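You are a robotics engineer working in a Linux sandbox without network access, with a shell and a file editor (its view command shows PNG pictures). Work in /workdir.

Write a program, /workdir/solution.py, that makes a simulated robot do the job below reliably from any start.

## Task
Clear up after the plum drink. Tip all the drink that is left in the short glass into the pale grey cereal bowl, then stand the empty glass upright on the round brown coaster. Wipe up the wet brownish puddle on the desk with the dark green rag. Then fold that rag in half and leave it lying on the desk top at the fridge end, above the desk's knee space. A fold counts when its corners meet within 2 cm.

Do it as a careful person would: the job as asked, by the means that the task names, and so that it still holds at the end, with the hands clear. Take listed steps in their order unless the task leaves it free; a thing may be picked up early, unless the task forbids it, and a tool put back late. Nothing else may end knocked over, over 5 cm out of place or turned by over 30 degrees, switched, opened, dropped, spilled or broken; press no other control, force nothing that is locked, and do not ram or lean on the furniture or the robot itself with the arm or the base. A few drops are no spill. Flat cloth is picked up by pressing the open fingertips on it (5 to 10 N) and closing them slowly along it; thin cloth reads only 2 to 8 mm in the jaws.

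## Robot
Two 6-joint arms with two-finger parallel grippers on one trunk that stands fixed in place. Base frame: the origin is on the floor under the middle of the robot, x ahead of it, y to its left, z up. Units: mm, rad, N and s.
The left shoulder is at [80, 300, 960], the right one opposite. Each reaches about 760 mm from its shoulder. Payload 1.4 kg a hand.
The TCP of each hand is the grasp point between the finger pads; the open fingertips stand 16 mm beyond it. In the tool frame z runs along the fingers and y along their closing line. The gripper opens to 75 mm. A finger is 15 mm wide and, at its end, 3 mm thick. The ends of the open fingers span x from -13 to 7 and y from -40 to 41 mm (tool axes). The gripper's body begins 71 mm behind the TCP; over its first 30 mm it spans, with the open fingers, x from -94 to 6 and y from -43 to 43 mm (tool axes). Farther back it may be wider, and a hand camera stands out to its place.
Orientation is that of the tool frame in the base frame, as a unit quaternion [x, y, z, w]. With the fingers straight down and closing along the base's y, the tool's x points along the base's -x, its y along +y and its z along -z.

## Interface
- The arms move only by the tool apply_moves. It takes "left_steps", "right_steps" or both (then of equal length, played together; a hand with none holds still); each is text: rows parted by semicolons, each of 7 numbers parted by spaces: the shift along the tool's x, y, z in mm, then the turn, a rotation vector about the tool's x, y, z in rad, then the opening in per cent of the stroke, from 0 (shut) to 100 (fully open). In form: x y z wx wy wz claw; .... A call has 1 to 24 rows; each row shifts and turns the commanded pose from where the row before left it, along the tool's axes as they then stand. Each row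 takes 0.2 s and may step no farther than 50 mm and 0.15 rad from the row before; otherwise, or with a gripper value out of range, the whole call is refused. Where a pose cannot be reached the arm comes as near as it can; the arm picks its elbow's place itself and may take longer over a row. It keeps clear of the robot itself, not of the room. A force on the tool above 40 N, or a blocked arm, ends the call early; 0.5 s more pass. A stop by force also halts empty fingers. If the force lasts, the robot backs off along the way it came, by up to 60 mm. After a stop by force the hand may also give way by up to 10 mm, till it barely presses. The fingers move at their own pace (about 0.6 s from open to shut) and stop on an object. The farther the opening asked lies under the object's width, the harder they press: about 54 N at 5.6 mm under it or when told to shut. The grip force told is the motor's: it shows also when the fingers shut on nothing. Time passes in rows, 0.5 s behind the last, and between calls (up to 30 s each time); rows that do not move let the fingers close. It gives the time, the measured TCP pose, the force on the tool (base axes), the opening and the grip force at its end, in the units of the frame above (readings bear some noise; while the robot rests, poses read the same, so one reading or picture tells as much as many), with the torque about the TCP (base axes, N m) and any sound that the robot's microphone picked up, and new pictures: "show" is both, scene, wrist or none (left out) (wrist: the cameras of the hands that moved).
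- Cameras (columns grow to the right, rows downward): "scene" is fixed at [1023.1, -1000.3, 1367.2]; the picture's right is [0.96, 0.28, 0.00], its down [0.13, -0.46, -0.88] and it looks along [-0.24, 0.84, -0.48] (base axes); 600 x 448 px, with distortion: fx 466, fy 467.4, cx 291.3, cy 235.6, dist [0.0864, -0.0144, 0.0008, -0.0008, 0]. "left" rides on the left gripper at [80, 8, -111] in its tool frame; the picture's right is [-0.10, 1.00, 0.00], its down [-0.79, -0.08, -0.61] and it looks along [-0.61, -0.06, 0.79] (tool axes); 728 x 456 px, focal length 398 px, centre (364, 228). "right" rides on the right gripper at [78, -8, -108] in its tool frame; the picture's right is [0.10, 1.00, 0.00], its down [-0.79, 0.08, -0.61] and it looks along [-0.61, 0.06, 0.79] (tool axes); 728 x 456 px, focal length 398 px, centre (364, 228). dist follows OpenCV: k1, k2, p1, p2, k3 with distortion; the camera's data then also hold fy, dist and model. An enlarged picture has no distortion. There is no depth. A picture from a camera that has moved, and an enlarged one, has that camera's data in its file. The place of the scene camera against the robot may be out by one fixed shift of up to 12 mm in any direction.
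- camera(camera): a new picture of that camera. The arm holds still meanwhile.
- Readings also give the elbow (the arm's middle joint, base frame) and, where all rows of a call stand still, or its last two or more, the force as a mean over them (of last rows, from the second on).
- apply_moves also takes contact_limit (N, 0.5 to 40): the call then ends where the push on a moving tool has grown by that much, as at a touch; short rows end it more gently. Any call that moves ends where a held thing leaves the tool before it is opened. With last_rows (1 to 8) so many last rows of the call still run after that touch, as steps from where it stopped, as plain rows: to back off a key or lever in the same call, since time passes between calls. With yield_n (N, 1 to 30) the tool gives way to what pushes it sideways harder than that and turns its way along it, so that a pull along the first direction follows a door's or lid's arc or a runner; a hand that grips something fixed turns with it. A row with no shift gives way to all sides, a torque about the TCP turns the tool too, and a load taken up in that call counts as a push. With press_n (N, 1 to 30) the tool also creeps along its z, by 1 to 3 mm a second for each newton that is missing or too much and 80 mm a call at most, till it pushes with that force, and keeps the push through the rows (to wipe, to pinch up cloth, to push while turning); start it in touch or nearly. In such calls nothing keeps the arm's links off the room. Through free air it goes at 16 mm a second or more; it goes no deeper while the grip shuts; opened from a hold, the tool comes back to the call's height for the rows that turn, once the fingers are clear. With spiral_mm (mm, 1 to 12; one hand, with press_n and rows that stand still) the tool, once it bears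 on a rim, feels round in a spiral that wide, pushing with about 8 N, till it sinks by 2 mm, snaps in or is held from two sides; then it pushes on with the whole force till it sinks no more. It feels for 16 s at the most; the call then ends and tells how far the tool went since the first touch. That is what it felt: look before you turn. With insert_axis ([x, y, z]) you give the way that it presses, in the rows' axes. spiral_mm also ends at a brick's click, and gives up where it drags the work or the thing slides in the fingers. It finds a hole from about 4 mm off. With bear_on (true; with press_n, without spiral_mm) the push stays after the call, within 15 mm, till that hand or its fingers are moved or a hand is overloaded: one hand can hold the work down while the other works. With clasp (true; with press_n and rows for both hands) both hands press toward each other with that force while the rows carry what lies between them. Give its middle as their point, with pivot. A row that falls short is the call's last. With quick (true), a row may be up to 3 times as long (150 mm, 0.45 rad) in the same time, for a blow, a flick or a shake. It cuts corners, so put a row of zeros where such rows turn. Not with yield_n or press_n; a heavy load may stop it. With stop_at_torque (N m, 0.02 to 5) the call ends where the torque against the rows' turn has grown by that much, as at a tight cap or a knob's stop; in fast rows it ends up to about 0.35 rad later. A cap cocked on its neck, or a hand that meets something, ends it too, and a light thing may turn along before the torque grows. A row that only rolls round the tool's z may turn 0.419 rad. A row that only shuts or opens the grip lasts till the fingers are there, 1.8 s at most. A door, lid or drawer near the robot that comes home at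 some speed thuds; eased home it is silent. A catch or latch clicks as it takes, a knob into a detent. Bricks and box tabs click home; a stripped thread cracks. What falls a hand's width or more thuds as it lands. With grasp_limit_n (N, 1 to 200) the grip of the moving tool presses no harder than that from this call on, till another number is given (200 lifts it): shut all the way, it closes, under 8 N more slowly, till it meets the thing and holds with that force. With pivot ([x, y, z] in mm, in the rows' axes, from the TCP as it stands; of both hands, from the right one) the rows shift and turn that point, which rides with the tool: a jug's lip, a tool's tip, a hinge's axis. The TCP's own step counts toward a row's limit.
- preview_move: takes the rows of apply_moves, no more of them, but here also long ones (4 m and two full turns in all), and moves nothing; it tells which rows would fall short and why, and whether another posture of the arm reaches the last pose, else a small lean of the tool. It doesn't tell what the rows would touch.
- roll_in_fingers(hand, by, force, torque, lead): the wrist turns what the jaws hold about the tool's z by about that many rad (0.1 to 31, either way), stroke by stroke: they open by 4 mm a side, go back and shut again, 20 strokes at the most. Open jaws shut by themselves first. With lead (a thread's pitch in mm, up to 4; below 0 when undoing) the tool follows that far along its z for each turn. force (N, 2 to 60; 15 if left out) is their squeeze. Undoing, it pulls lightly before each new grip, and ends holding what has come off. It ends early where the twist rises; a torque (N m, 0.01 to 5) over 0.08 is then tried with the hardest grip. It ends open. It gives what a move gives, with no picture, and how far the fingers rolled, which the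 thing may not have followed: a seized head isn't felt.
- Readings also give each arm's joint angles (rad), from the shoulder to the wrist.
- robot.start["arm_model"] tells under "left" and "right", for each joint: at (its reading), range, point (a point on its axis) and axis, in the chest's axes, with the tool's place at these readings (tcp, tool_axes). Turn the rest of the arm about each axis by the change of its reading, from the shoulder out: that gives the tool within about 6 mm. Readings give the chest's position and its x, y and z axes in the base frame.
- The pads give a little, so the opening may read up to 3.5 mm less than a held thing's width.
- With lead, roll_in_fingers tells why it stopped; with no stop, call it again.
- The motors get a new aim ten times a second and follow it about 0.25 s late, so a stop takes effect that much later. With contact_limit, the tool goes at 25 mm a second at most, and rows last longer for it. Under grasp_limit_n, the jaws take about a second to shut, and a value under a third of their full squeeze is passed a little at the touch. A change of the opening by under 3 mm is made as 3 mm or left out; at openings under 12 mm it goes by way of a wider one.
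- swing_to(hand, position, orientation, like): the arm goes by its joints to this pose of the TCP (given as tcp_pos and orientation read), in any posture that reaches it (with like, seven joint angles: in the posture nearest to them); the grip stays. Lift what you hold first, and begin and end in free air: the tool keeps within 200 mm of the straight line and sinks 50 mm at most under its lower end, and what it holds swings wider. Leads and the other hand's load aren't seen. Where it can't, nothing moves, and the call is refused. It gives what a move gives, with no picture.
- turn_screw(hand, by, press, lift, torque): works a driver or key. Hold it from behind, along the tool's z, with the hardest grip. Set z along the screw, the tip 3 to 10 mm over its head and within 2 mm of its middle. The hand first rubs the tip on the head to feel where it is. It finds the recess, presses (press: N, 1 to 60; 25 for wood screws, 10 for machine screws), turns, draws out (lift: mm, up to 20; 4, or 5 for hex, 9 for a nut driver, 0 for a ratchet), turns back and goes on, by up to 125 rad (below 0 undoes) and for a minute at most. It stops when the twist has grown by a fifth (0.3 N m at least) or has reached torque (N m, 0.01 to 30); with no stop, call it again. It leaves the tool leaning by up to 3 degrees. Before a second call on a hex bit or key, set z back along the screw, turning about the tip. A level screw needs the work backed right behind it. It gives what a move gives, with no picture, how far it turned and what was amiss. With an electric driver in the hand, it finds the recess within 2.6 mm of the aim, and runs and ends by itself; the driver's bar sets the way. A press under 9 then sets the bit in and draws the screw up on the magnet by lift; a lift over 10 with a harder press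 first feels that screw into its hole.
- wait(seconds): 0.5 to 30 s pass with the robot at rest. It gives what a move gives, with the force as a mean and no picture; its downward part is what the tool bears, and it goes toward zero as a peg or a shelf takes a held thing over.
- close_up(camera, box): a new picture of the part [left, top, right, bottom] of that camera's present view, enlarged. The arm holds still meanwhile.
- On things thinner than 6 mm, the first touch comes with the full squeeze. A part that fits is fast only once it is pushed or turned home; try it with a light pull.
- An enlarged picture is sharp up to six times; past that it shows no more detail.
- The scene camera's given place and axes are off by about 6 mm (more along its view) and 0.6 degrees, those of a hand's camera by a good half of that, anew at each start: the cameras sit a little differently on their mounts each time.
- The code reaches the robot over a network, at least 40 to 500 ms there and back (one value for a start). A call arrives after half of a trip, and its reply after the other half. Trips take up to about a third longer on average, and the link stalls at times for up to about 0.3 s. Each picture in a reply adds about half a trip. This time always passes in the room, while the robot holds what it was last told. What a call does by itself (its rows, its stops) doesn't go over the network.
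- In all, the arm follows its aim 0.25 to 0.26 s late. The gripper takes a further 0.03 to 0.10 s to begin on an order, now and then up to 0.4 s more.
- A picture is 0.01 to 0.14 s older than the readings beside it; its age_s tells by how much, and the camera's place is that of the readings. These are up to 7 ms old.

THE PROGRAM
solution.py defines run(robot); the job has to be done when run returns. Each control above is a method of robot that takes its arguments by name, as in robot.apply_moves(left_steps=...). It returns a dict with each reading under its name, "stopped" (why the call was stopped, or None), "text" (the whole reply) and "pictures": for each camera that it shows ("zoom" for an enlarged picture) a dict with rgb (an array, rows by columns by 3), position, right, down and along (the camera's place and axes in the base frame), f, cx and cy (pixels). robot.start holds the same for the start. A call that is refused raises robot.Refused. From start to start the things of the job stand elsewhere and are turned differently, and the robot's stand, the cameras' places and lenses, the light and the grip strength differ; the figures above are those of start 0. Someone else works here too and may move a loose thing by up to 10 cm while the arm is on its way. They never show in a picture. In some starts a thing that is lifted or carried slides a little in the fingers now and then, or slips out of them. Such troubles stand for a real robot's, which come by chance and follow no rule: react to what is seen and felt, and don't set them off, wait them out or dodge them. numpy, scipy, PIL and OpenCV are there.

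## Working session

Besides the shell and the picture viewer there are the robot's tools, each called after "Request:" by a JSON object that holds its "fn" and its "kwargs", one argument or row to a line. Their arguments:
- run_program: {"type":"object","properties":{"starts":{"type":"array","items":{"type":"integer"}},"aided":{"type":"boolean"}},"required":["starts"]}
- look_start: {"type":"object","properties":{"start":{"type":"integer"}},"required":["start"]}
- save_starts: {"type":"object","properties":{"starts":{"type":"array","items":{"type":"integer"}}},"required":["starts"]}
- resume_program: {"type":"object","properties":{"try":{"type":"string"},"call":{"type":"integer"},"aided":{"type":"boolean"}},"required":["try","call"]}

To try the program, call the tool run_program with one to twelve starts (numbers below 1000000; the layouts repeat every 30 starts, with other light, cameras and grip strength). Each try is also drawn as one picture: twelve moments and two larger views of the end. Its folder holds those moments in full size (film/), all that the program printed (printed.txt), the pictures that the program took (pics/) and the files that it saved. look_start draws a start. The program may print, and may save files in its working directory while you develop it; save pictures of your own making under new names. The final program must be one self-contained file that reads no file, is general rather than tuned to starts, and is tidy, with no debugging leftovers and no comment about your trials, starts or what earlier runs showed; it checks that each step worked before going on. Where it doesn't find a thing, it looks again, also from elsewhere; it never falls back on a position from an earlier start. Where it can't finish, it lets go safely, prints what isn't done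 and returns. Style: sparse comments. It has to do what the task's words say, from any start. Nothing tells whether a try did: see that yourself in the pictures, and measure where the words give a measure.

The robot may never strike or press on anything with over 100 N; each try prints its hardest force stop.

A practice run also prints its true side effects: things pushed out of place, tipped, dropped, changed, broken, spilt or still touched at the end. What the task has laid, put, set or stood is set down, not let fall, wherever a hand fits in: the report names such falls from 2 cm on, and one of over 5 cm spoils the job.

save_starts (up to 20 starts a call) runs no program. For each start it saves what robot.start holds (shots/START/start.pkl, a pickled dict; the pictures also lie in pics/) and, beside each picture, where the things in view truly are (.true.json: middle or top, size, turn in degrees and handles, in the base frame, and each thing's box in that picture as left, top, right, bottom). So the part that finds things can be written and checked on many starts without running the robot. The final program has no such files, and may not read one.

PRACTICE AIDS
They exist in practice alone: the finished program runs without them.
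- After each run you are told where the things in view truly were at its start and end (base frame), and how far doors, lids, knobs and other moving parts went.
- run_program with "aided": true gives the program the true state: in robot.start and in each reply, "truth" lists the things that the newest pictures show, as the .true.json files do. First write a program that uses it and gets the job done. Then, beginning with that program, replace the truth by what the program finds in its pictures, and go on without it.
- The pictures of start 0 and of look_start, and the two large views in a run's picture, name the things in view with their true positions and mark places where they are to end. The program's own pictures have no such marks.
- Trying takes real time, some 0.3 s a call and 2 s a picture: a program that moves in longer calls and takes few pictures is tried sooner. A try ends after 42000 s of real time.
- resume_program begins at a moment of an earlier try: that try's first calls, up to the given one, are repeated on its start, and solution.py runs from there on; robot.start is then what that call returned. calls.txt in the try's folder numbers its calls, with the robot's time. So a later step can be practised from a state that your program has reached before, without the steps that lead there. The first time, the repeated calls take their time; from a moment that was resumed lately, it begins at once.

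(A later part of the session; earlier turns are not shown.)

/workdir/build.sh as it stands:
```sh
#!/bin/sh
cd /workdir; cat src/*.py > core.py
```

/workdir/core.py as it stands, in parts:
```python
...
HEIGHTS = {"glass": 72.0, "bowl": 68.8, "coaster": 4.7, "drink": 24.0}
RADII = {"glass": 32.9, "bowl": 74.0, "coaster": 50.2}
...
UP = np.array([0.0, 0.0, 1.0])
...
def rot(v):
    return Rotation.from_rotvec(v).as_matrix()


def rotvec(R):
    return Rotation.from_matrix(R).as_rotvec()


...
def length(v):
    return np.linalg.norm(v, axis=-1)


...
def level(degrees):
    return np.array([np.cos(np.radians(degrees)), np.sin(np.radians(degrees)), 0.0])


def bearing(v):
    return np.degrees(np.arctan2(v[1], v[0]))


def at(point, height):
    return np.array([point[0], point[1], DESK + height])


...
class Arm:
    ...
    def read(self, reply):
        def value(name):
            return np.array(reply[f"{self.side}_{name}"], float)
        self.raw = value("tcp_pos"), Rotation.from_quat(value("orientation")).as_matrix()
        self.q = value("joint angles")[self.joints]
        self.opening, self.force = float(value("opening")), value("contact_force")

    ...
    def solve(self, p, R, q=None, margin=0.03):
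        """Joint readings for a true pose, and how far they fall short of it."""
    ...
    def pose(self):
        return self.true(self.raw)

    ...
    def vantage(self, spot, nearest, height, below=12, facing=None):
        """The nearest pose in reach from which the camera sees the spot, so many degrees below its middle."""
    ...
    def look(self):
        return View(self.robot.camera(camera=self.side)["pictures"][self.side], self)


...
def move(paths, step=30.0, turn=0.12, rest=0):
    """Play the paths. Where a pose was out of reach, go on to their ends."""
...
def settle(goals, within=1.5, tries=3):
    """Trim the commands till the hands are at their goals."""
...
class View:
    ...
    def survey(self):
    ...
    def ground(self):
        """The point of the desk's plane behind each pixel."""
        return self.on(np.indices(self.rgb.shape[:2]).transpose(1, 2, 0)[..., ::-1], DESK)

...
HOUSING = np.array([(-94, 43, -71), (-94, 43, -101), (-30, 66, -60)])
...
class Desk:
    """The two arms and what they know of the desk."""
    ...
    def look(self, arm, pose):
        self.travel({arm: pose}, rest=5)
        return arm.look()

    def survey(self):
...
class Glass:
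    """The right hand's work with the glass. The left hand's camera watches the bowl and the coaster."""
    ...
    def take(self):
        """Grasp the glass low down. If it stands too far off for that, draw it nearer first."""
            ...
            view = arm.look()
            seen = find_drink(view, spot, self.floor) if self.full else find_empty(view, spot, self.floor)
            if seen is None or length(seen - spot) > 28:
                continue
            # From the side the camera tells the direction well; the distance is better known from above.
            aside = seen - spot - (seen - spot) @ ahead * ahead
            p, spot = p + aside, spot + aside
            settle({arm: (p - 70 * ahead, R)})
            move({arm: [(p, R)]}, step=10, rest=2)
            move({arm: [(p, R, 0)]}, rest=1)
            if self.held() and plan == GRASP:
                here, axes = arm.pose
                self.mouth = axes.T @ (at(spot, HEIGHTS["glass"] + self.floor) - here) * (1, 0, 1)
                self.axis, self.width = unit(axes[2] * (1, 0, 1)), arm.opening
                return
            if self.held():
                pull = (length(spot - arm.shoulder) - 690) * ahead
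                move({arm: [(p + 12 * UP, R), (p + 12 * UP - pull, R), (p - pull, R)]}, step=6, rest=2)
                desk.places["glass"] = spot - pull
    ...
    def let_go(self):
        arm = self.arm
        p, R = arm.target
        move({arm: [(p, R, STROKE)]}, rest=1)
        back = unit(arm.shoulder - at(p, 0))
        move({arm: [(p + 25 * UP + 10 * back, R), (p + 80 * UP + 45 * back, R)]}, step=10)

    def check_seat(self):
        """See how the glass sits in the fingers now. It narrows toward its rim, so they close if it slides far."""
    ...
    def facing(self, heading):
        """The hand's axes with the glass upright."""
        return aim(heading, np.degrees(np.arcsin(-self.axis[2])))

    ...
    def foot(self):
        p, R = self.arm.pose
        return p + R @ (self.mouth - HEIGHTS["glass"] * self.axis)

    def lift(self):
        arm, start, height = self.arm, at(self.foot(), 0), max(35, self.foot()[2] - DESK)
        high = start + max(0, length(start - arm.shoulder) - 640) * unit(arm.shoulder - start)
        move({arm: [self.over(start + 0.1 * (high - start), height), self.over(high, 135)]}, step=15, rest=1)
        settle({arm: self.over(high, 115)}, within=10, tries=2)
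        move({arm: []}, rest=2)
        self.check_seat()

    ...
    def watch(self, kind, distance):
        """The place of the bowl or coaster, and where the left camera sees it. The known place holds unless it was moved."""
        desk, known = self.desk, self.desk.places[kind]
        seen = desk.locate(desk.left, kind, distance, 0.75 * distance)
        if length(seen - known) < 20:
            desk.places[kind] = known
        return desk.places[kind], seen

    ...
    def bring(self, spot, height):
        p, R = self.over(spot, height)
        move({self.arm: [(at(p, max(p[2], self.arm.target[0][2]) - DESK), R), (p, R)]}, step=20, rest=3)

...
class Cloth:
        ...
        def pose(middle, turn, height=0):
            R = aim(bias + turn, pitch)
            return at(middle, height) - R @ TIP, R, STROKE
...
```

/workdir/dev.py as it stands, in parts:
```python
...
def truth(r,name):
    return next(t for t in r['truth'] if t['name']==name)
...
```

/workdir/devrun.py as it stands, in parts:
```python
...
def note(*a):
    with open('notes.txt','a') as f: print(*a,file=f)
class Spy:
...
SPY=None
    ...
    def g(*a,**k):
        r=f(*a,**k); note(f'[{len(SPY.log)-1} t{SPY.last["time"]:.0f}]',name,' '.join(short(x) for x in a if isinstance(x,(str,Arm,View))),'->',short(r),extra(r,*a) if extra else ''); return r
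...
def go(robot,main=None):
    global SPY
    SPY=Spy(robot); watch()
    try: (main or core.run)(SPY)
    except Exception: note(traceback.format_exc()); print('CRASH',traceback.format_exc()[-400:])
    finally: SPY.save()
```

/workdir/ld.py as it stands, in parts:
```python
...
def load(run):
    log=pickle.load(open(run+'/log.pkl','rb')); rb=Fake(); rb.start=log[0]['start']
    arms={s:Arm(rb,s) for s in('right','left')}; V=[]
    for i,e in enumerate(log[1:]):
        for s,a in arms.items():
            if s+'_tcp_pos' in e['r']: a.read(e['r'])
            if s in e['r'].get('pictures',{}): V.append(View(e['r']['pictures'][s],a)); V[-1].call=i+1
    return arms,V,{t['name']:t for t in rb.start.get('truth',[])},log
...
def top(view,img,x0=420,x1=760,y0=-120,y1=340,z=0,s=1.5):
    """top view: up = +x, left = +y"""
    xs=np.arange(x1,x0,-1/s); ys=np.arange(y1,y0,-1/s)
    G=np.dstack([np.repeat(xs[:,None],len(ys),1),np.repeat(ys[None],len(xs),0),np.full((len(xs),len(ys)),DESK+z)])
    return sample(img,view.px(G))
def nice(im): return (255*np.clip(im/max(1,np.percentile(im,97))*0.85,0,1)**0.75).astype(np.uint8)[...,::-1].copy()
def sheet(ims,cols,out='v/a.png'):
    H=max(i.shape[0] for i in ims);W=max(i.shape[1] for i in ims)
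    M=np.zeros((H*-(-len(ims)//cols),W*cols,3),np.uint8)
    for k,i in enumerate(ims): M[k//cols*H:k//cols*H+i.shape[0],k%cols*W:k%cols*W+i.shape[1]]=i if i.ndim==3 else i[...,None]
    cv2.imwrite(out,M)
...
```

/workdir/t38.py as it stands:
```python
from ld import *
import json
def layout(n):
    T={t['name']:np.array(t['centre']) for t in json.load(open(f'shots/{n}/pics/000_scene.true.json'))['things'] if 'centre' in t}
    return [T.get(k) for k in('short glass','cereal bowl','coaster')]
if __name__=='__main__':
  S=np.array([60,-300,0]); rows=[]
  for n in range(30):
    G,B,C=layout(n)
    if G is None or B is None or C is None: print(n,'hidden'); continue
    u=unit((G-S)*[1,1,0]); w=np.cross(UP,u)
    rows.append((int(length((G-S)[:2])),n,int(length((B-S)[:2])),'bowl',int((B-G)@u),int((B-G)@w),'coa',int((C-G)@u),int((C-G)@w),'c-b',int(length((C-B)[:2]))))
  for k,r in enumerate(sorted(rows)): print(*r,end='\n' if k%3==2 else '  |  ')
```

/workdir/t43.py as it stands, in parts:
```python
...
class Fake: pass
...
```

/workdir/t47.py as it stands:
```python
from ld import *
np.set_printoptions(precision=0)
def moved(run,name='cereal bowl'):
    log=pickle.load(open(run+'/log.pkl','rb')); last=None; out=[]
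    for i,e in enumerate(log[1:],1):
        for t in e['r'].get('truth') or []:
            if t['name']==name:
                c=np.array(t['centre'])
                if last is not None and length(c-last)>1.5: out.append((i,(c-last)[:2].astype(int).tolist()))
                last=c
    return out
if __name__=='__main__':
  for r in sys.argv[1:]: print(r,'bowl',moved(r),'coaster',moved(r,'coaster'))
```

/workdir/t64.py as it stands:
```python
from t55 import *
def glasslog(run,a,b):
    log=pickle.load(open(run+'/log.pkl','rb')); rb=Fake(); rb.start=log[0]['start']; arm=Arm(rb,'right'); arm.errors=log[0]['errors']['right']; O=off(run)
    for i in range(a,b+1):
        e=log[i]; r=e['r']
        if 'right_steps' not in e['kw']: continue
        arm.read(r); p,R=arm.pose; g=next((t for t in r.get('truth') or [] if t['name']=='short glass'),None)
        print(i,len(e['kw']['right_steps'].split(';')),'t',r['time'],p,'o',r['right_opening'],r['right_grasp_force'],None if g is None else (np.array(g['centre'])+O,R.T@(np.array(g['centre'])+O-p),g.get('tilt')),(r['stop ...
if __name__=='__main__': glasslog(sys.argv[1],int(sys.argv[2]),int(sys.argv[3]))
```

View /workdir/v/b.png

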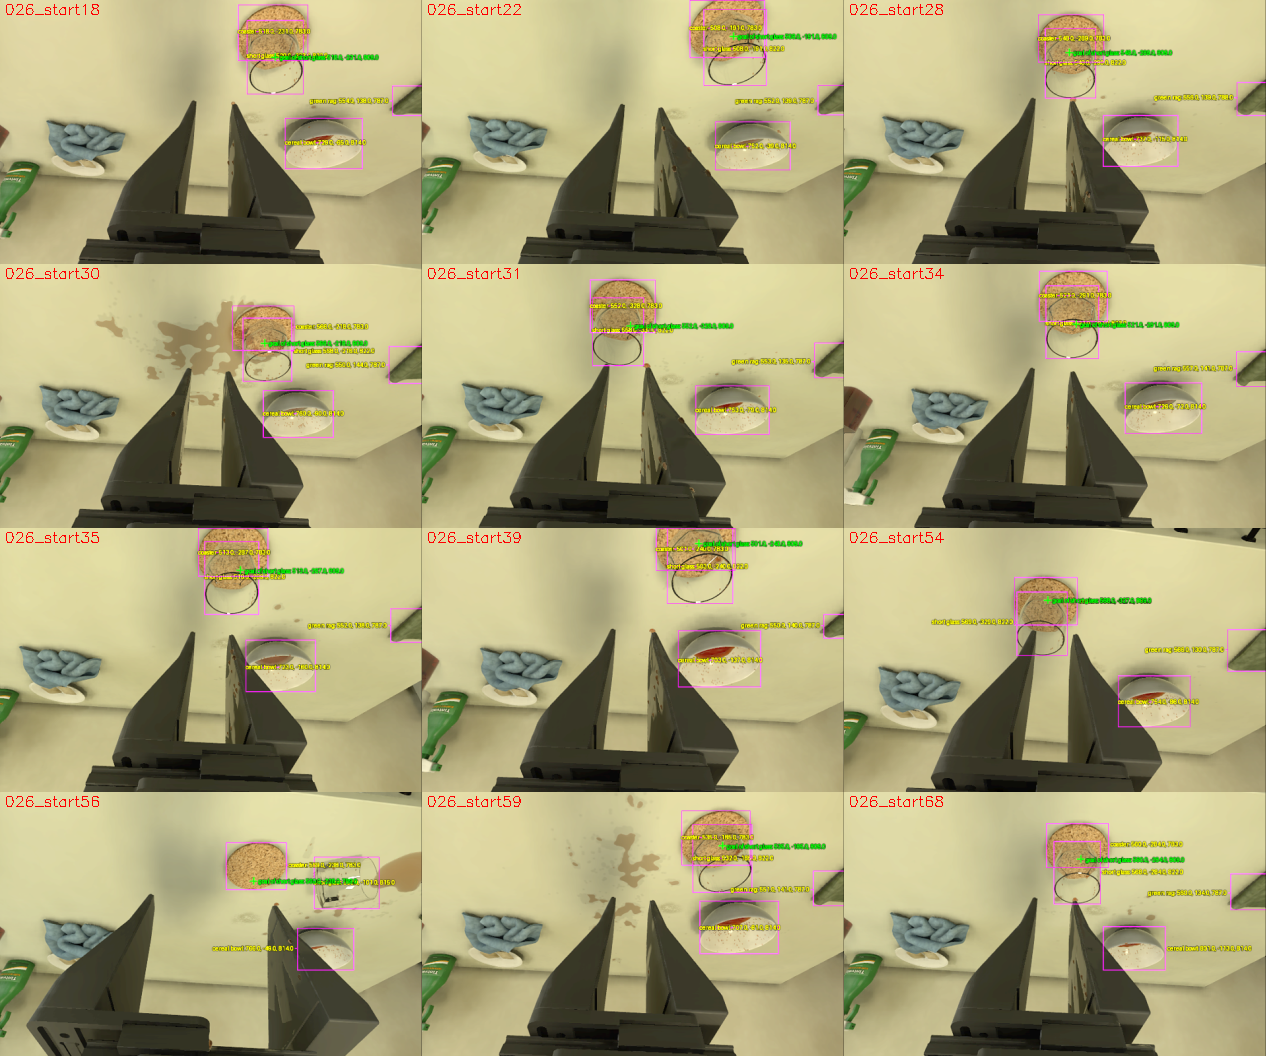

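View /workdir/v/a.png

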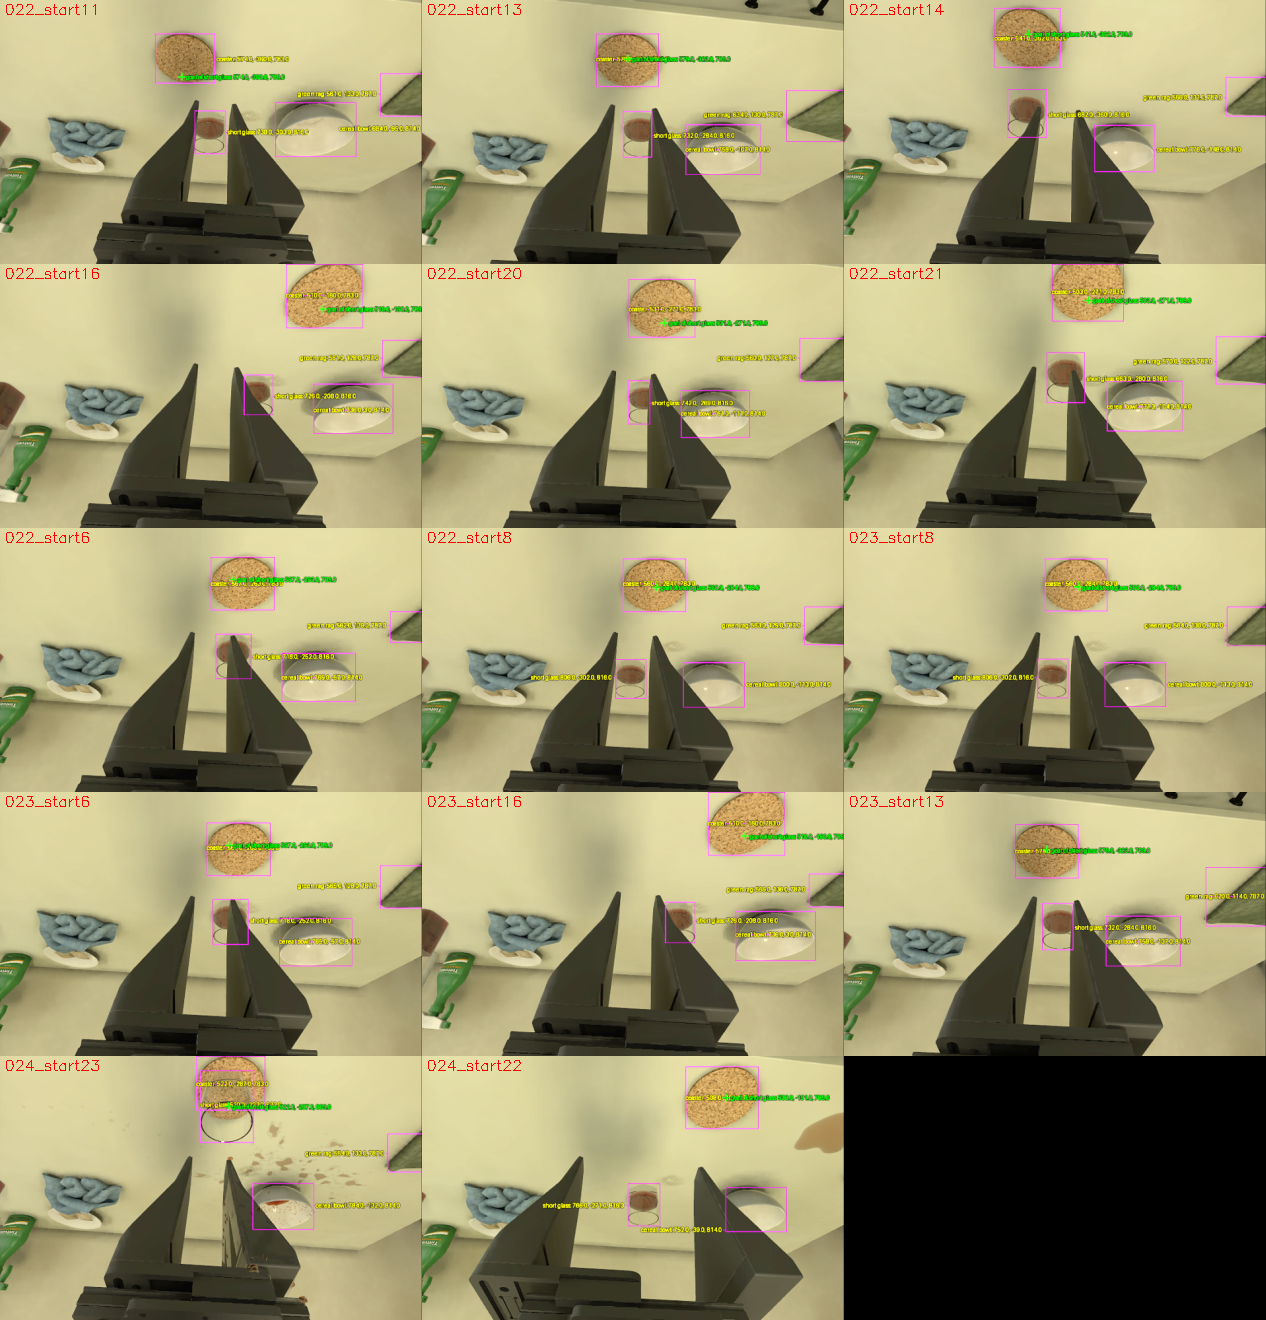

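```bash
cd /workdir; python3 - <<'E'
import pickle
log=pickle.load(open('runs/028_start98/log.pkl','rb'))
for i in (49,64):
    for t in log[i]['r'].get('truth') or []:
        if t['name'] in('short glass','cereal bowl'): print(i,{k:v for k,v in t.items() if k!='box'})
print({t['name'] for e in log[1:] for t in e['r'].get('truth') or []})
E
sed -n 1,14p runs/028_start98/notes.txt | cut -c1-200; python3 t64.py runs/028_start98 38 64 | cut -c1-200; sed -n 50,66p runs/028_start98/calls.txt | cut -c1-100; cat exp.py | head -40
```

```text
49 {'name': 'short glass', 'centre': [756.0, -302.0, 816.0], 'size': [71.0, 71.0, 72.0], 'yaw': 131.0, 'tilt': 0, 'foot_top_z': [780.0, 852.0]}
49 {'name': 'cereal bowl', 'centre': [800.0, -113.0, 814.0], 'size': [150.0, 148.0, 68.0], 'yaw': 151.0, 'tilt': 0, 'foot_top_z': [780.0, 848.0]}
64 {'name': 'short glass', 'centre': [669.0, -143.0, 965.0], 'size': [71.0, 71.0, 72.0], 'yaw': 146.0, 'tilt': 1, 'foot_top_z': [928.0, 1002.0]}
64 {'name': 'cereal bowl', 'centre': [800.0, -113.0, 814.0], 'size': [150.0, 148.0, 68.0], 'yaw': 151.0, 'tilt': 0, 'foot_top_z': [780.0, 848.0]}
{'cereal bowl', 'saucer', 'desk top fridge end', 'short glass', 'top desk drawer', 'chair seat', 'wide desk drawer', 'blue rag', 'green rag', 'coaster'}
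places {'coaster': [558.0, -283.0], 'bowl': [801.0, -110.0], 'glass': [805.0, -303.0], 'puddle': [549.0, 24.0]}
offset [-0.7  1.1  0. ]
[22 t32] desk_edges  -> (439.0,330.0) 
[25 t62] find_place rightview glass -> [ 803.  -299.9  780. ] score 0.71 true [ 805.3 -300.9  816. ]
[30 t70] find_drink rightview -> [ 801.  -298.6  780. ] true [ 805.3 -300.9  816. ]
[38 t88] find_place rightview glass -> [ 751.7 -300.7  780. ] score 0.72 true [ 755.3 -299.9  816. ]
[44 t98] find_drink rightview -> [ 752.5 -300.6  780. ] true [ 755.3 -299.9  816. ]
[49 t107] take  -> None open 67.3 trim [1.9 0.2 4. ] mouth [-17.9  -0.   -4.9] foot [ 751.7 -299.8  780. ] full True true [ 755.3 -300.9  816. ] tilt 0
[54 t116] find_place leftview bowl -> [ 803.4 -112.5  780. ] score 0.74 true [ 799.3 -111.9  814. ]
[54 t116] way_to_pour  -> (90,30,114) open 67.3 trim [1.9 0.2 4. ] mouth [-22.2   0.   -4.7] foot [ 696.8 -299.8  894.7] full True true [ 699.3 -300.9  926. ] tilt 4
[59 t126] find_place leftview bowl -> [ 801.5 -110.2  780. ] score 0.59 true [ 799.3 -111.9  814. ]
[64 t143] find_drink rightview -> None true [ 668.3 -141.9  965. ]
[64 t143] pour  -> None open 67.3 trim [ 8.   3.9 26.6] mouth [-21.6   0.   -4.9] foot [ 668.2 -142.6  933.4] full False true [ 668.3 -141.9  965. ] tilt 1
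[67 t151] find_place leftview coaster -> [ 562.2 -285.9  780. ] score 0.70 true [ 559.3 -282.9  783. ]
39 8 t 91.4 [ 677. -300.  844.] o 74.9 0.1 (array([ 755., -300.,  816.]), array([-18.,   0.,  82.]), 0)  []
40 4 t 93.2 [ 674. -301.  820.] o 74.9 0.0 (array([ 755., -300.,  816.]), array([-41.,   1.,  71.]), 0)  []
41 2 t 94.7 [ 674. -301.  820.] o 74.9 0.0 (array([ 755., -300.,  816.]), array([-41.,   1.,  71.]), 0)  []
42 2 t 96.1 [ 674. -301.  820.] o 74.9 0.0 (array([ 755., -300.,  816.]), array([-41.,   1.,  71.]), 0)  []
43 2 t 97.5 [ 674. -301.  820.] o 74.9 0.1 (array([ 755., -300.,  816.]), array([-41.,   1.,  71.]), 0)  []
45 2 t 99.5 [ 672. -302.  819.] o 74.9 0.0 (array([ 755., -300.,  816.]), array([-43.,   1.,  71.]), 0)  []
46 2 t 101.0 [ 670. -301.  817.] o 74.9 0.0 (array([ 755., -300.,  816.]), array([-47.,   1.,  71.]), 0)  []
47 2 t 102.4 [ 672. -301.  819.] o 74.9 0.1 (array([ 755., -300.,  816.]), array([-43.,   1.,  71.]), 0)  []
48 10 t 105.3 [ 747. -301.  834.] o 74.9 0.1 (array([ 755., -300.,  816.]), array([11.,  1., 17.]), 0)  []
49 2 t 106.8 [ 746. -300.  834.] o 67.3 53.8 (array([ 755., -301.,  816.]), array([11., -1., 17.]), 0)  []
50 13 t 110.3 [ 692. -300.  946.] o 67.3 53.8 (array([ 699., -301.,  926.]), array([12., -1., 17.]), 3)  []
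51 2 t 111.6 [ 692. -300.  946.] o 67.3 53.6 (array([ 699., -301.,  926.]), array([12., -1., 17.]), 4)  []
55 24 t 123.2 [ 763. -142.  920.] o 67.3 53.6 (array([ 776., -142.,  905.]), array([11.,  3., 17.]), 32)  []
56 1 t 124.4 [ 763. -142.  922.] o 67.3 53.7 (array([ 777., -142.,  906.]), array([12.,  3., 17.]), 32)  []
57 4 t 126.1 [ 771. -138.  941.] o 67.3 53.5 (array([ 784., -138.,  926.]), array([13.,  3., 16.]), 35)  []
60 24 t 133.8 [ 778. -124.  956.] o 67.3 53.4 (array([ 795., -130.,  958.]), array([ 9.,  4., 15.]), 114)  []
61 5 t 135.7 [ 778. -124.  956.] o 67.3 53.8 (array([ 795., -130.,  958.]), array([ 9.,  4., 15.]), 114)  []
62 24 t 141.5 [ 660. -144.  984.] o 67.3 53.2 (array([ 668., -142.,  965.]), array([12.,  0., 17.]), 1)  []
63 3 t 143.1 [ 660. -144.  984.] o 67.3 53.0 (array([ 668., -142.,  965.]), array([12.,  0., 17.]), 1)  []
50 110.3 s apply_moves
51 111.6 s apply_moves
52 112.1 s camera
53 116.3 s apply_moves
54 116.8 s camera
55 123.2 s apply_moves
56 124.4 s apply_moves
57 126.1 s apply_moves
58 126.7 s camera
59 127.7 s camera
60 133.8 s apply_moves
61 135.7 s apply_moves
62 141.5 s apply_moves
63 143.1 s apply_moves
64 143.7 s camera
65 148.0 s apply_moves
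66 151.4 s apply_moves
import pickle
from core import *
import core
np.set_printoptions(suppress=True,linewidth=200,precision=1)
def note(*a):
    with open('notes.txt','a') as f: print(*a,file=f)
class Spy:
    """records every reply"""
    def __init__(s,robot): s.r=robot; s.start=robot.start; s.Refused=robot.Refused; s.log=[dict(start=robot.start)]; s.last=robot.start
    def __getattr__(s,n):
        def f(**kw):
            r=getattr(s.r,n)(**kw); s.log.append(dict(call=n,kw=kw,r=r))
            if 'time' in r: s.last=r
            if r.get('truth'): s.truth={t['name']:t for t in r['truth']}
            if r['stopped']: note('  STOP',len(s.log)-1,r['stopped'][:150])
            for k in r:
                if 'out of reach' in k: note('  REACH',len(s.log)-1,k[:6],r[k][:120])
            return r
        return f
    def save(s): pickle.dump(s.log,open('log.pkl','wb'))

import glob
def setup(robot,n=None):
    """arms with stored calibration"""
    for f in glob.glob('/workdir/cal/*.pkl'):
        c=pickle.load(open(f,'rb'))
        if (n is None and c['start']['left_tcp_pos']==robot.start['left_tcp_pos']) or f.endswith(f'/{n}.pkl'): break
    else: raise SystemExit('no cal')
    st=dict(robot.start); st.setdefault('arm_model',c['start']['arm_model'])
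    robot=Spy(robot); robot.start=st; robot.log[0]['start']=st
    robot.truth={t['name']:t for t in (st.get('truth') or c['start']['truth'])}
    r,l=Arm(robot,'right'),Arm(robot,'left'); r.errors=c['errors']['right']; l.errors=c['errors']['left']
    robot.log[0]['errors']=c['errors']; robot.cal=c; robot.n=int(f.split('/')[-1][:-4])
    return robot,r,l
def P(*a): return np.array(a,float)
def st(tag,a):
    p,R=a.pose; tips=p+np.array([[6,-a.opening/2,16],[6,a.opening/2,16]])@R.T
    note(tag,'call',len(a.robot.log)-1,'t',a.robot.last.get('time'),'p',p,'cmd-p',a.target[0]-p,'tipz',tips[:,2]-DESK,'F',a.force,'open',a.opening,'grip',a.robot.last.get(a.side+'_grasp_force'))
def rag(robot,tag=''):
    r=robot.camera(camera='scene'); t=robot.truth.get('green rag')
```

```bash
cd /workdir; cat > t70.py <<'E'
from t38 import *
np.set_printoptions(precision=2)
rb=Fake(); rb.start=pickle.load(open('shots/1/start.pkl','rb')); d=Desk(rb); g=Glass(d)
R=aim(0,33); g.axis=R[2]; g.mouth=R.T@np.array([8,0,30.]); 
def tipped(self,bowl,side,back,tilt,yaw=0):
        heading = bearing(bowl - self.arm.shoulder)
        tip = rot(np.radians(tilt) * np.cross(UP, level(side)))
        swing = rot(UP * np.radians(heading+yaw - bearing((tip @ self.facing(0))[:, 2])))
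        R = swing @ tip @ self.facing(0)
        lip = bowl + 5 * swing @ level(side) - back * level(heading)
        hanging = (HEIGHTS["glass"] - self.mouth @ self.axis) * np.cos(np.radians(tilt)) + 36 * np.sin(np.radians(tilt))
        height = HEIGHTS["bowl"] + max(70, hanging + 42 - 0.25 * tilt, 6 - (HOUSING @ R[2]).min())
        return at(lip - R @ self.mouth - min(1, tilt / 50) * RADII["glass"] * swing @ tip @ level(side), height), R
# farthest lip radius for elbow>=0.6 and joint 6
S=g.arm.shoulder
for yaw in (0,-12,-24):
  for side in (55,65,75,80,85,90):
    o=f'yaw {yaw} side {side}:'
    for t in (55,70,85,100,114):
        best=None
        for r in range(780,600,-4):
            p,R_=tipped(g,S+r*level(15),side,0,t,yaw); q=np.array([.3,1,1.2,0,1.5,-1.5]); q,short=g.arm.solve(p,R_,q)
            if q[2]>=.6: best=r; break
        o+=f'  {t}: r{best} s{short:.0f} j{q[3]:.1f},{q[5]:.2f} z{p[2]-DESK:.0f}'
    print(o,'az',round(bearing(R_@g.axis)-15))
E
python3 t70.py
```

```text
yaw 0 side 55:  55: r660 s0 j0.6,-1.25 z151  70: r688 s0 j0.5,-1.57 z141  85: r720 s0 j0.3,-1.84 z139  100: r776 s220 j0.1,-2.03 z139  114: r780 s142 j-0.2,-2.03 z150 az 135
yaw 0 side 65:  55: r684 s0 j0.4,-1.20 z151  70: r712 s0 j0.3,-1.48 z141  85: r736 s0 j0.1,-1.73 z139  100: r756 s0 j-0.2,-1.96 z139  114: r768 s25 j-0.4,-2.03 z155 az 130
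yaw 0 side 75:  55: r708 s0 j0.3,-1.14 z151  70: r732 s0 j0.1,-1.40 z141  85: r776 s215 j-0.1,-1.63 z139  100: r760 s0 j-0.4,-1.86 z139  114: r764 s6 j-0.6,-2.03 z159 az 126
yaw 0 side 80:  55: r716 s0 j0.2,-1.11 z151  70: r736 s0 j-0.0,-1.36 z141  85: r780 s217 j-0.2,-1.58 z139  100: r760 s0 j-0.5,-1.81 z143  114: r760 s0 j-0.7,-2.02 z163 az 124
yaw 0 side 85:  55: r724 s0 j0.1,-1.07 z151  70: r772 s215 j-0.1,-1.31 z141  85: r756 s0 j-0.3,-1.54 z139  100: r760 s0 j-0.6,-1.77 z147  114: r776 s213 j-0.6,-1.98 z166 az 122
yaw 0 side 90:  55: r732 s0 j0.0,-1.04 z151  70: r776 s215 j-0.2,-1.27 z141  85: r776 s220 j-0.3,-1.49 z139  100: r756 s0 j-0.7,-1.72 z150  114: r752 s0 j-0.8,-1.94 z169 az 121
yaw -12 side 55:  55: r656 s0 j0.7,-1.07 z151  70: r680 s0 j0.5,-1.41 z141  85: r712 s0 j0.3,-1.70 z139  100: r776 s268 j0.1,-1.96 z139  114: r756 s35 j-0.2,-2.03 z150 az 123
yaw -12 side 65:  55: r680 s0 j0.5,-1.04 z151  70: r704 s0 j0.3,-1.34 z141  85: r756 s217 j0.2,-1.61 z139  100: r776 s224 j-0.1,-1.88 z139  114: r776 s192 j-0.3,-2.03 z155 az 118
yaw -12 side 75:  55: r704 s0 j0.3,-1.01 z151  70: r724 s0 j0.1,-1.29 z141  85: r768 s211 j-0.1,-1.55 z139  100: r752 s0 j-0.3,-1.82 z139  114: r768 s152 j-0.6,-2.03 z159 az 114
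yaw -12 side 80:  55: r712 s0 j0.2,-0.99 z151  70: r760 s234 j0.1,-1.26 z141  85: r772 s210 j-0.2,-1.52 z139  100: r752 s0 j-0.4,-1.80 z143  114: r780 s216 j-0.6,-2.03 z163 az 112
yaw -12 side 85:  55: r744 s205 j0.2,-0.97 z151  70: r764 s215 j-0.1,-1.24 z141  85: r772 s233 j-0.2,-1.50 z139  100: r776 s210 j-0.5,-1.77 z147  114: r772 s208 j-0.7,-2.02 z166 az 110
yaw -12 side 90:  55: r728 s0 j0.0,-0.96 z151  70: r740 s0 j-0.2,-1.22 z141  85: r768 s214 j-0.3,-1.48 z139  100: r772 s207 j-0.6,-1.74 z150  114: r740 s0 j-0.8,-2.00 z169 az 109
yaw -24 side 55:  55: r644 s0 j0.7,-0.88 z151  70: r668 s0 j0.6,-1.23 z141  85: r692 s0 j0.3,-1.55 z139  100: r740 s194 j0.1,-1.83 z139  114: r736 s20 j-0.2,-2.03 z150 az 111
yaw -24 side 65:  55: r668 s0 j0.5,-0.87 z151  70: r688 s0 j0.3,-1.20 z141  85: r712 s0 j0.1,-1.50 z139  100: r780 s306 j0.1,-1.79 z139  114: r736 s13 j-0.4,-2.03 z155 az 106
yaw -24 side 75:  55: r692 s0 j0.4,-0.87 z151  70: r708 s0 j0.1,-1.18 z141  85: r724 s0 j-0.1,-1.48 z139  100: r732 s0 j-0.3,-1.79 z139  114: r780 s285 j-0.4,-2.03 z159 az 102
yaw -24 side 80:  55: r700 s0 j0.2,-0.87 z151  70: r716 s0 j0.0,-1.17 z141  85: r776 s293 j-0.0,-1.46 z139  100: r732 s0 j-0.5,-1.78 z143  114: r752 s196 j-0.6,-2.03 z163 az 100
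yaw -24 side 85:  55: r708 s0 j0.1,-0.87 z151  70: r724 s0 j-0.1,-1.17 z141  85: r732 s0 j-0.3,-1.47 z139  100: r760 s223 j-0.5,-1.77 z147  114: r724 s8 j-0.8,-2.03 z166 az 98
yaw -24 side 90:  55: r716 s0 j0.1,-0.86 z151  70: r728 s0 j-0.2,-1.16 z141  85: r756 s198 j-0.4,-1.46 z139  100: r728 s0 j-0.7,-1.78 z150  114: r720 s8 j-0.9,-2.03 z169 az 97
```

```bash
cd /workdir; cp core.py core_028.py; cat > replay.py <<'E'
"""dev: feed the logged replies of an earlier run to the code, then go on with the real robot"""
import pickle
class Replay:
    def __init__(s,robot,run,n):
        s.r,s.n,s.k=robot,n,0; s.Refused=robot.Refused
        s.old=pickle.load(open(f'/workdir/runs/{run}/log.pkl','rb'))[:n+1]; s.start=s.old[0]['start']
    def __getattr__(s,name):
        def f(**kw):
            s.k+=1
            if s.k>s.n: return getattr(s.r,name)(**kw)
            e=s.old[s.k]; assert e['call']==name,(s.k,name,e['call']); return e['r']
        return f
E
python3 - <<'E'
s=open('src/g_glass.py').read()
def rep(a,b):
    global s
    assert s.count(a)==1,a
    s=s.replace(a,b)
rep('''            move({arm: [(p, R)]}, step=10, rest=2)
''','''            move({arm: [(p, R)]}, step=10, rest=2)
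            settle({arm: (p, R)}, within=3.5, tries=2)
''')
open('src/g_glass.py','w').write(s)
E
cat > pourx.py <<'E'
"""pour variants"""
import sys; sys.path.insert(0,'/workdir')
import devrun, core
from core import *
from devrun import note
class G(Glass):
    least,lateral,backs,pre,most=65,5,(0,10,20,30),45,114
    fixed=False
    def tipped(self,bowl,back,tilt,side):
        heading, toward = bearing(bowl - self.arm.shoulder), level(side)
        tip = rot(np.radians(tilt) * np.cross(UP, toward))
        swing = rot(UP * np.radians(heading - bearing((tip @ self.facing(0))[:, 2])))
        R = swing @ tip @ self.facing(0)
        lip = bowl + self.lateral * swing @ toward - (back + np.interp(tilt, (0, 35, 55), (70, self.pre, 0))) * level(heading)
        below = HEIGHTS["glass"] - self.mouth @ self.axis
        hanging = below * np.cos(np.radians(tilt)) + 36 * np.sin(np.radians(tilt))
        height = HEIGHTS["bowl"] + max(70, hanging + 42 - 0.25 * tilt, 6 - (HOUSING @ R[2]).min())
        return at(lip - R @ self.mouth - min(1, tilt / 50) * RADII["glass"] * swing @ tip @ toward, height), R
    def ok(self,pose,bend):
        q,short=self.arm.solve(*pose); return short<2 and q[2]>bend
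    def way(self,bowl):
        tilts=[0,20]+list(np.linspace(35,self.most,12))
        for back in self.backs:
            sides=[next((s for s in range(self.least,106 if t<50 else 93) if self.ok(self.tipped(bowl,back,t,s),0.8 if t<36 else 0.6)),None) for t in tilts]
            if None not in sides: break
        else: sides=[s or 92 for s in sides]
        sides[0]=sides[1]=sides[2]=max(sides[1:5])
        if self.fixed: sides=[self.fixed]*len(sides)
        note('way',back,sides); return back,list(zip(tilts,sides))
    def pour(self):
        arm=self.arm; bowl,seen=self.watch('bowl',380); back,way=self.way(bowl)
        P=[self.tipped(bowl,back,*w) for w in way]
        move({arm:P[:3]},step=15,turn=.07,rest=2); settle({arm:P[2]},within=4); self.check_seat()
        note('pre',arm.pose[0]-P[2][0],arm.q,arm.force,'h',self.mouth@self.axis)
        P=[self.tipped(bowl,back,*w) for w in way]
        note('turns',[round(length(rotvec(a[1].T@b[1])),3) for a,b in zip(P[2:],P[3:])])
        self.tip(P[3:])
        note('end',arm.pose[0]-P[-1][0],arm.q,arm.force,devrun.SPY.truth['short glass'])
        poses=[arm.target]+[self.tipped(bowl,back+35-.3*t,t,85) for t in (90,65,40,20,0)]
        move({arm:[(p+45*UP,R) for p,R in poses]},step=14,turn=.14,rest=3)
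        self.check_seat(); self.full=False
    def tip(self,P):
        # even rows of at most 0.149 rad along the path
        P=[self.arm.target]+P; s=np.r_[0,np.cumsum([length(rotvec(a[1].T@b[1])) for a,b in zip(P,P[1:])])]; out=[]
        for x in np.linspace(0,s[-1],int(s[-1]/.135)+2)[1:]:
            k=min(np.searchsorted(s,x),len(P)-1); f=(x-s[k-1])/(s[k]-s[k-1]); (p,R),(p2,R2)=P[k-1],P[k]
            out.append((p+f*(p2-p),R@rot(f*rotvec(R.T@R2))))
        note('rows',len(out)); move({self.arm:out},step=40,turn=.149,rest=15)
def job(robot,**kw):
    desk=Desk(robot); g=G(desk); g.__dict__.update(kw); desk.survey()
    for _ in range(3):
        try: g.take(); g.lift(); break
        except Interrupted: desk.places['glass']=at(g.foot(),0); g.let_go()
    note(kw); g.pour(); g.bring(desk.places['coaster'],130)
    v=desk.look(desk.left,desk.left.vantage(desk.places['bowl']-(70,0,0),200,300,below=6))
    G_=v.ground(); m=(v.red>.05)&(v.blue<-.04)&(v.light>.4)&(v.free>0)&(length(G_-desk.places['puddle'])>75)&(length(G_-desk.places['coaster'])>62)&(length(G_-desk.places['bowl'])<260)&(G_[...,0]>desk.edges[0]+5)
    from ld import top,nice
    b=desk.places['bowl']; im=nice(top(v,v.rgb,b[0]-250,b[0]+130,b[1]-200,b[1]+220,s=1)); cv2.putText(im,str(kw)[:60],(4,14),0,.4,(0,0,255),1); cv2.imwrite('top.png',im)
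E
cat > solution.py <<'E'
import sys; sys.path.insert(0,'/workdir')
import devrun, pourx, replay
def run(robot):
    n=int(open('/workdir/counter').read()); open('/workdir/counter','w').write(str(n+1))
    kw=[dict(fixed=88,backs=(30,)),dict(backs=(30,)),dict(backs=(30,),lateral=-10),dict(backs=(22,),lateral=-3)][n]
    devrun.go(replay.Replay(robot,'028_start98',48),lambda r:pourx.job(r,**kw))
E
echo 0 > counter; sed -n 30,37p runs/028_start98/calls.txt; python3 t64.py runs/028_start98 26 37 | cut -c1-150
```

```text
30 70.1 s camera
31 71.7 s apply_moves
32 74.6 s apply_moves
33 76.6 s apply_moves
34 80.6 s apply_moves
35 82.0 s apply_moves
36 85.0 s apply_moves
37 88.2 s apply_moves
26 10 t 65.5 [ 723. -302.  861.] o 74.9 0.1 (array([ 805., -301.,  816.]), array([12.,  2., 93.]), 0)  []
27 3 t 67.1 [ 720. -301.  837.] o 74.9 0.0 (array([ 805., -301.,  816.]), array([-14.,  -0.,  86.]), 0)  []
28 2 t 68.4 [ 723. -300.  841.] o 74.9 0.0 (array([ 805., -301.,  816.]), array([-8., -1., 86.]), 0)  []
29 2 t 69.7 [ 723. -300.  841.] o 74.9 0.1 (array([ 805., -301.,  816.]), array([-8., -1., 86.]), 0)  []
31 2 t 71.7 [ 723. -299.  841.] o 74.9 0.1 (array([ 805., -301.,  816.]), array([-8., -2., 85.]), 0)  []
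32 10 t 74.6 [ 797. -298.  849.] o 74.9 0.1 (array([ 805., -301.,  816.]), array([27., -2., 20.]), 0)  []
33 2 t 76.6 [ 797. -299.  849.] o 66.7 53.6 (array([ 805., -301.,  816.]), array([27., -2., 20.]), 0)  []
34 15 t 80.6 [ 746. -298.  848.] o 66.7 53.7 (array([ 755., -300.,  816.]), array([27., -2., 20.]), 0)  []
35 2 t 82.0 [ 746. -298.  848.] o 74.9 0.0 (array([ 755., -300.,  816.]), array([27., -2., 20.]), 0)  []
36 10 t 85.0 [ 700. -298.  917.] o 74.9 0.1 (array([ 755., -300.,  816.]), array([73., -2., 88.]), 0)  []
37 11 t 88.2 [ 586. -299.  921.] o 74.9 0.0 (array([ 755., -300.,  816.]), array([-89.,  -0., 178.]), 0)  []
```

```bash
cd /workdir; ./build.sh; sed -i 's/            settle({arm: (p, R)}, within=3.5, tries=2)/            settle({arm: (p, R)}, within=3.5, tries=2 * (plan == GRASP))/' core.py; grep -n "within=3.5" core.py
```

```text
796:            settle({arm: (p, R)}, within=3.5, tries=2 * (plan == GRASP))
```

Request:
{"fn": "resume_program", "kwargs": {
  "try": "028_start98",
  "call": 48,
  "aided": true
}}

```text
start 98: the program ran to its end; ended at 177 s after 21 calls; force stops 0; side effects: glass is still touched; picture: runs/029_start98/film.png
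truly, at the start (base frame, mm): short glass middle [806.0, -302.0, 816.0], turned 132.0 degrees; cereal bowl middle [800.0, -113.0, 814.0], turned 151.0 degrees; coaster middle [560.0, -284.0, 783.0], turned 13.0 degrees; green rag middle [553.0, 209.0, 787.0], its own corners [[446.0, 281.0, 783.0], [449.0, 266.0, 790.0], [626.0, 300.0, 790.0], [625.0, 303.0, 783.0]], 53% lying open; wide desk drawer middle [652.0, -76.0, 670.0], slid to 0.0 (shut 0.0, open 340.0)
truly, at the end (base frame, mm): short glass middle [566.0, -281.0, 960.0], turned 134.0 degrees; cereal bowl middle [801.0, -113.0, 814.0], turned 150.0 degrees; coaster middle [560.0, -284.0, 783.0], turned 13.0 degrees; green rag middle [553.0, 209.0, 787.0], its own corners [[446.0, 281.0, 783.0], [449.0, 266.0, 790.0], [626.0, 300.0, 790.0], [625.0, 303.0, 783.0]], 53% lying open; desk top fridge end top [790.0, -90.0, 780.0], turned -90.0 degrees; wide desk drawer middle [652.0, -76.0, 670.0], slid to 0.0 (shut 0.0, open 340.0)
truly, parts that move: wide desk drawer slides from 0 (shut) to 340 (open) mm: 0 at the start, 0 to 0 on the way, 0 at the end; top desk drawer slides from 0 (shut) to 340 (open) mm: 0 at the start, 0 to 0 on the way, 0 at the end
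```

Request:
{"fn": "resume_program", "kwargs": {
  "try": "028_start98",
  "call": 48,
  "aided": true
}}

```text
start 98: the program ran to its end; ended at 174 s after 21 calls; force stops 0; side effects: glass is still touched; picture: runs/030_start98/film.png
truly, at the start (base frame, mm): short glass middle [806.0, -302.0, 816.0], turned 132.0 degrees; cereal bowl middle [800.0, -113.0, 814.0], turned 151.0 degrees; coaster middle [560.0, -284.0, 783.0], turned 13.0 degrees; green rag middle [553.0, 209.0, 787.0], its own corners [[446.0, 281.0, 783.0], [449.0, 266.0, 790.0], [626.0, 300.0, 790.0], [625.0, 303.0, 783.0]], 53% lying open; wide desk drawer middle [652.0, -76.0, 670.0], slid to 0.0 (shut 0.0, open 340.0)
truly, at the end (base frame, mm): short glass middle [565.0, -282.0, 955.0], turned 134.0 degrees; cereal bowl middle [804.0, -112.0, 814.0], turned 153.0 degrees; coaster middle [560.0, -284.0, 783.0], turned 13.0 degrees; green rag middle [553.0, 209.0, 787.0], its own corners [[446.0, 281.0, 783.0], [449.0, 266.0, 790.0], [626.0, 300.0, 790.0], [625.0, 303.0, 783.0]], 53% lying open; desk top fridge end top [790.0, -90.0, 780.0], turned -90.0 degrees; wide desk drawer middle [652.0, -76.0, 670.0], slid to 0.0 (shut 0.0, open 340.0)
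truly, parts that move: wide desk drawer slides from 0 (shut) to 340 (open) mm: 0 at the start, 0 to 0 on the way, 0 at the end
```

```bash
cd /workdir; for r in runs/029* runs/030*; do tail -n +9 $r/notes.txt | cut -c1-230; done
```

```text
{'fixed': 88, 'backs': (30,)}
[57 t144] find_place leftview bowl -> [ 802.9 -112.4  780. ] score 0.74 true [ 799.3 -111.9  814. ]
way 30 [88, 88, 88, 88, 88, 88, 88, 88, 88, 88, 88, 88, 88, 88]
pre [-0.2  1.   0.7] [ 0.2  1.   0.9  0.1  1.6 -0.7] [-7.6 -1.8 -2.4] h 37.01818333824988
turns [np.float64(0.138), np.float64(0.135), np.float64(0.132), np.float64(0.13), np.float64(0.128), np.float64(0.127), np.float64(0.126), np.float64(0.125), np.float64(0.125), np.float64(0.126), np.float64(0.127)]
rows 11
end [14.2  1.7  4.4] [ 0.3  1.5  0.7 -0.9  1.6 -1.9] [-6.6 -2.1  2.2] {'name': 'short glass', 'centre': [800.0, -127.0, 948.0], 'size': [71.0, 71.0, 72.0], 'yaw': -110.0, 'tilt': 115, 'foot_top_z': [888.0, 1008.0]}
{'backs': (30,)}
[57 t140] find_place leftview bowl -> [ 802.9 -112.4  780. ] score 0.74 true [ 799.3 -111.9  814. ]
way 30 [86, 86, 86, 80, 86, 89, 82, 76, 70, 65, 65, 65, 65, 72]
pre [-0.6 -0.  -1.3] [ 0.2  1.   0.9  0.2  1.6 -0.7] [-3.4 -0.5 -1.3] h 35.45358317085425
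turns [np.float64(0.161), np.float64(0.153), np.float64(0.137), np.float64(0.173), np.float64(0.169), np.float64(0.174), np.float64(0.166), np.float64(0.132), np.float64(0.129), np.float64(0.127), np.float64(0.17)]
rows 13
end [10.  -1.7  1.9] [ 0.3  1.3  0.9 -0.7  1.6 -2. ] [-4.  -1.8  0.3] {'name': 'short glass', 'centre': [797.0, -129.0, 933.0], 'size': [71.0, 71.0, 72.0], 'yaw': -114.0, 'tilt': 114, 'foot_top_z': [874.0, 991.0]}
```

```bash
cd /workdir; python3 - <<'E'
from ld import *
ims=[cv2.imread(f'runs/{r}_start98/top.png') for r in('029','030')]
sheet([cv2.resize(i,None,fx=1.4,fy=1.4) for i in ims],2)
E
python3 t47.py runs/029_start98 runs/030_start98; python3 t64.py runs/030_start98 48 66 | cut -c1-150
```

```text
runs/029_start98 bowl [] coaster []
runs/030_start98 bowl [(62, [4, 1])] coaster []
48 10 t 105.3 [ 747. -301.  834.] o 74.9 0.1 (array([ 755., -300.,  816.]), array([11.,  1., 17.]), 0)  []
49 3 t 126.3 [ 746. -301.  827.] o 74.9 0.0 (array([ 755., -300.,  816.]), array([ 4.,  1., 14.]), 0)  []
50 2 t 127.7 [ 744. -301.  820.] o 74.9 0.1 (array([ 755., -300.,  816.]), array([-2.,  2., 12.]), 0)  []
51 2 t 129.2 [ 744. -301.  820.] o 68.0 53.7 (array([ 755., -302.,  816.]), array([-2., -1., 12.]), 0)  []
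52 12 t 132.5 [ 683. -300.  916.] o 68.0 53.9 (array([ 693., -301.,  910.]), array([-2., -1., 12.]), 5)  []
53 4 t 134.2 [ 689. -300.  927.] o 68.0 53.9 (array([ 700., -302.,  921.]), array([-1., -2., 13.]), 2)  []
54 2 t 135.6 [ 689. -300.  927.] o 68.0 53.8 (array([ 700., -302.,  921.]), array([-1., -2., 13.]), 2)  []
58 24 t 147.6 [ 736. -161.  944.] o 68.0 54.1 (array([ 744., -154.,  938.]), array([-3.,  4., 11.]), 36)  []
59 1 t 148.8 [ 736. -161.  944.] o 68.0 53.9 (array([ 744., -154.,  938.]), array([-3.,  4., 11.]), 36)  []
60 3 t 150.3 [ 738. -163.  932.] o 68.0 53.8 (array([ 746., -155.,  926.]), array([-4.,  4., 12.]), 35)  []
62 24 t 157.1 [ 786. -133.  940.] o 68.0 53.4 (array([ 796., -128.,  933.]), array([-6.,  4., 11.]), 114)  []
63 4 t 158.9 [ 786. -133.  939.] o 68.0 53.7 (array([ 796., -128.,  933.]), array([-5.,  4., 11.]), 114)  []
64 24 t 164.7 [ 665. -144.  963.] o 68.0 53.3 (array([ 675., -142.,  957.]), array([-1., -1., 12.]), 2)  []
65 2 t 166.0 [ 665. -144.  963.] o 68.0 53.4 (array([ 675., -142.,  957.]), array([-1., -1., 12.]), 2)  []
```

View /workdir/v/a.png

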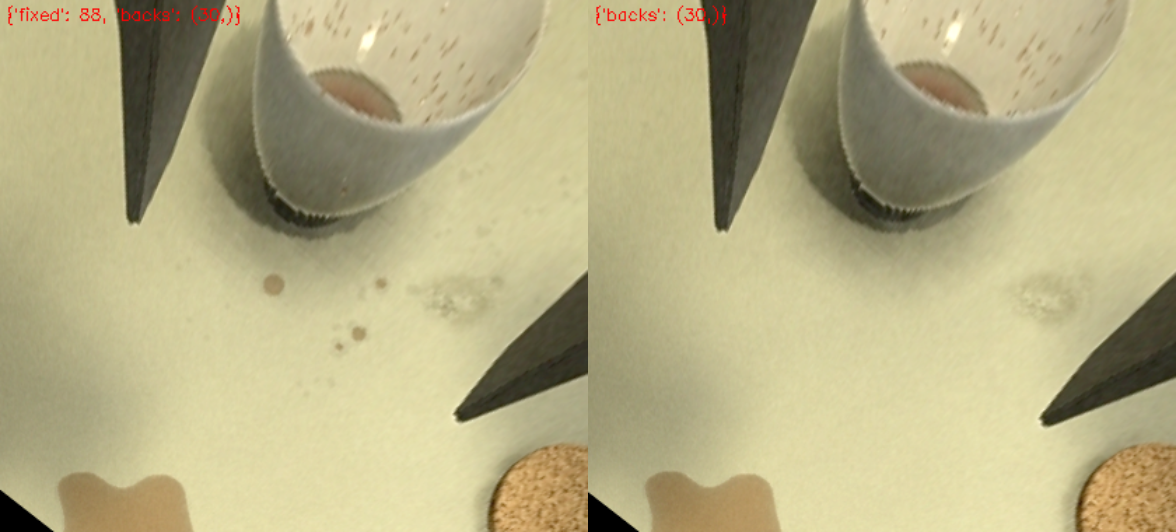

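```bash
cd /workdir; ls runs/030_start98/film runs/029_start98/film | tr '\n' ' '; python3 - <<'E'
from ld import *
import glob
ims=[]
for f in sorted(glob.glob('runs/030_start98/film/*'))+sorted(glob.glob('runs/029_start98/film/*')):
    t=int(f.split('_')[-1][:-5])
    if 148<t<166:
        im=cv2.imread(f); H,W=im.shape[:2]; im=im[int(.3*H):int(.8*H),int(.15*W):int(.62*W)]; im=cv2.resize(nice(im[...,::-1].astype(np.float32)),None,fx=2.2*600/W,fy=2.2*600/W,interpolation=cv2.INTER_CUBIC); cv2.putText(im,f[5:8]+f[-9:],(4,14),0,.5,(0,0,255),1); ims.append(im)
print(len(ims)); sheet(ims,2)
E
```

```text
runs/029_start98/film: 00_0s.png 01_14s.png 02_19s.png 03_32s.png 04_66s.png 05_72s.png 06_88s.png 07_95s.png 08_130s.png 09_151s.png 10_161s.png 11_177s.png  runs/030_start98/film: 00_102s.png 01_126s.png 02_126s.png 03_134s.png 04_134s.png 05_148s.png 06_148s.png 07_157s.png 08_157s.png 09_166s.png 10_166s.png 11_174s.png 4
```

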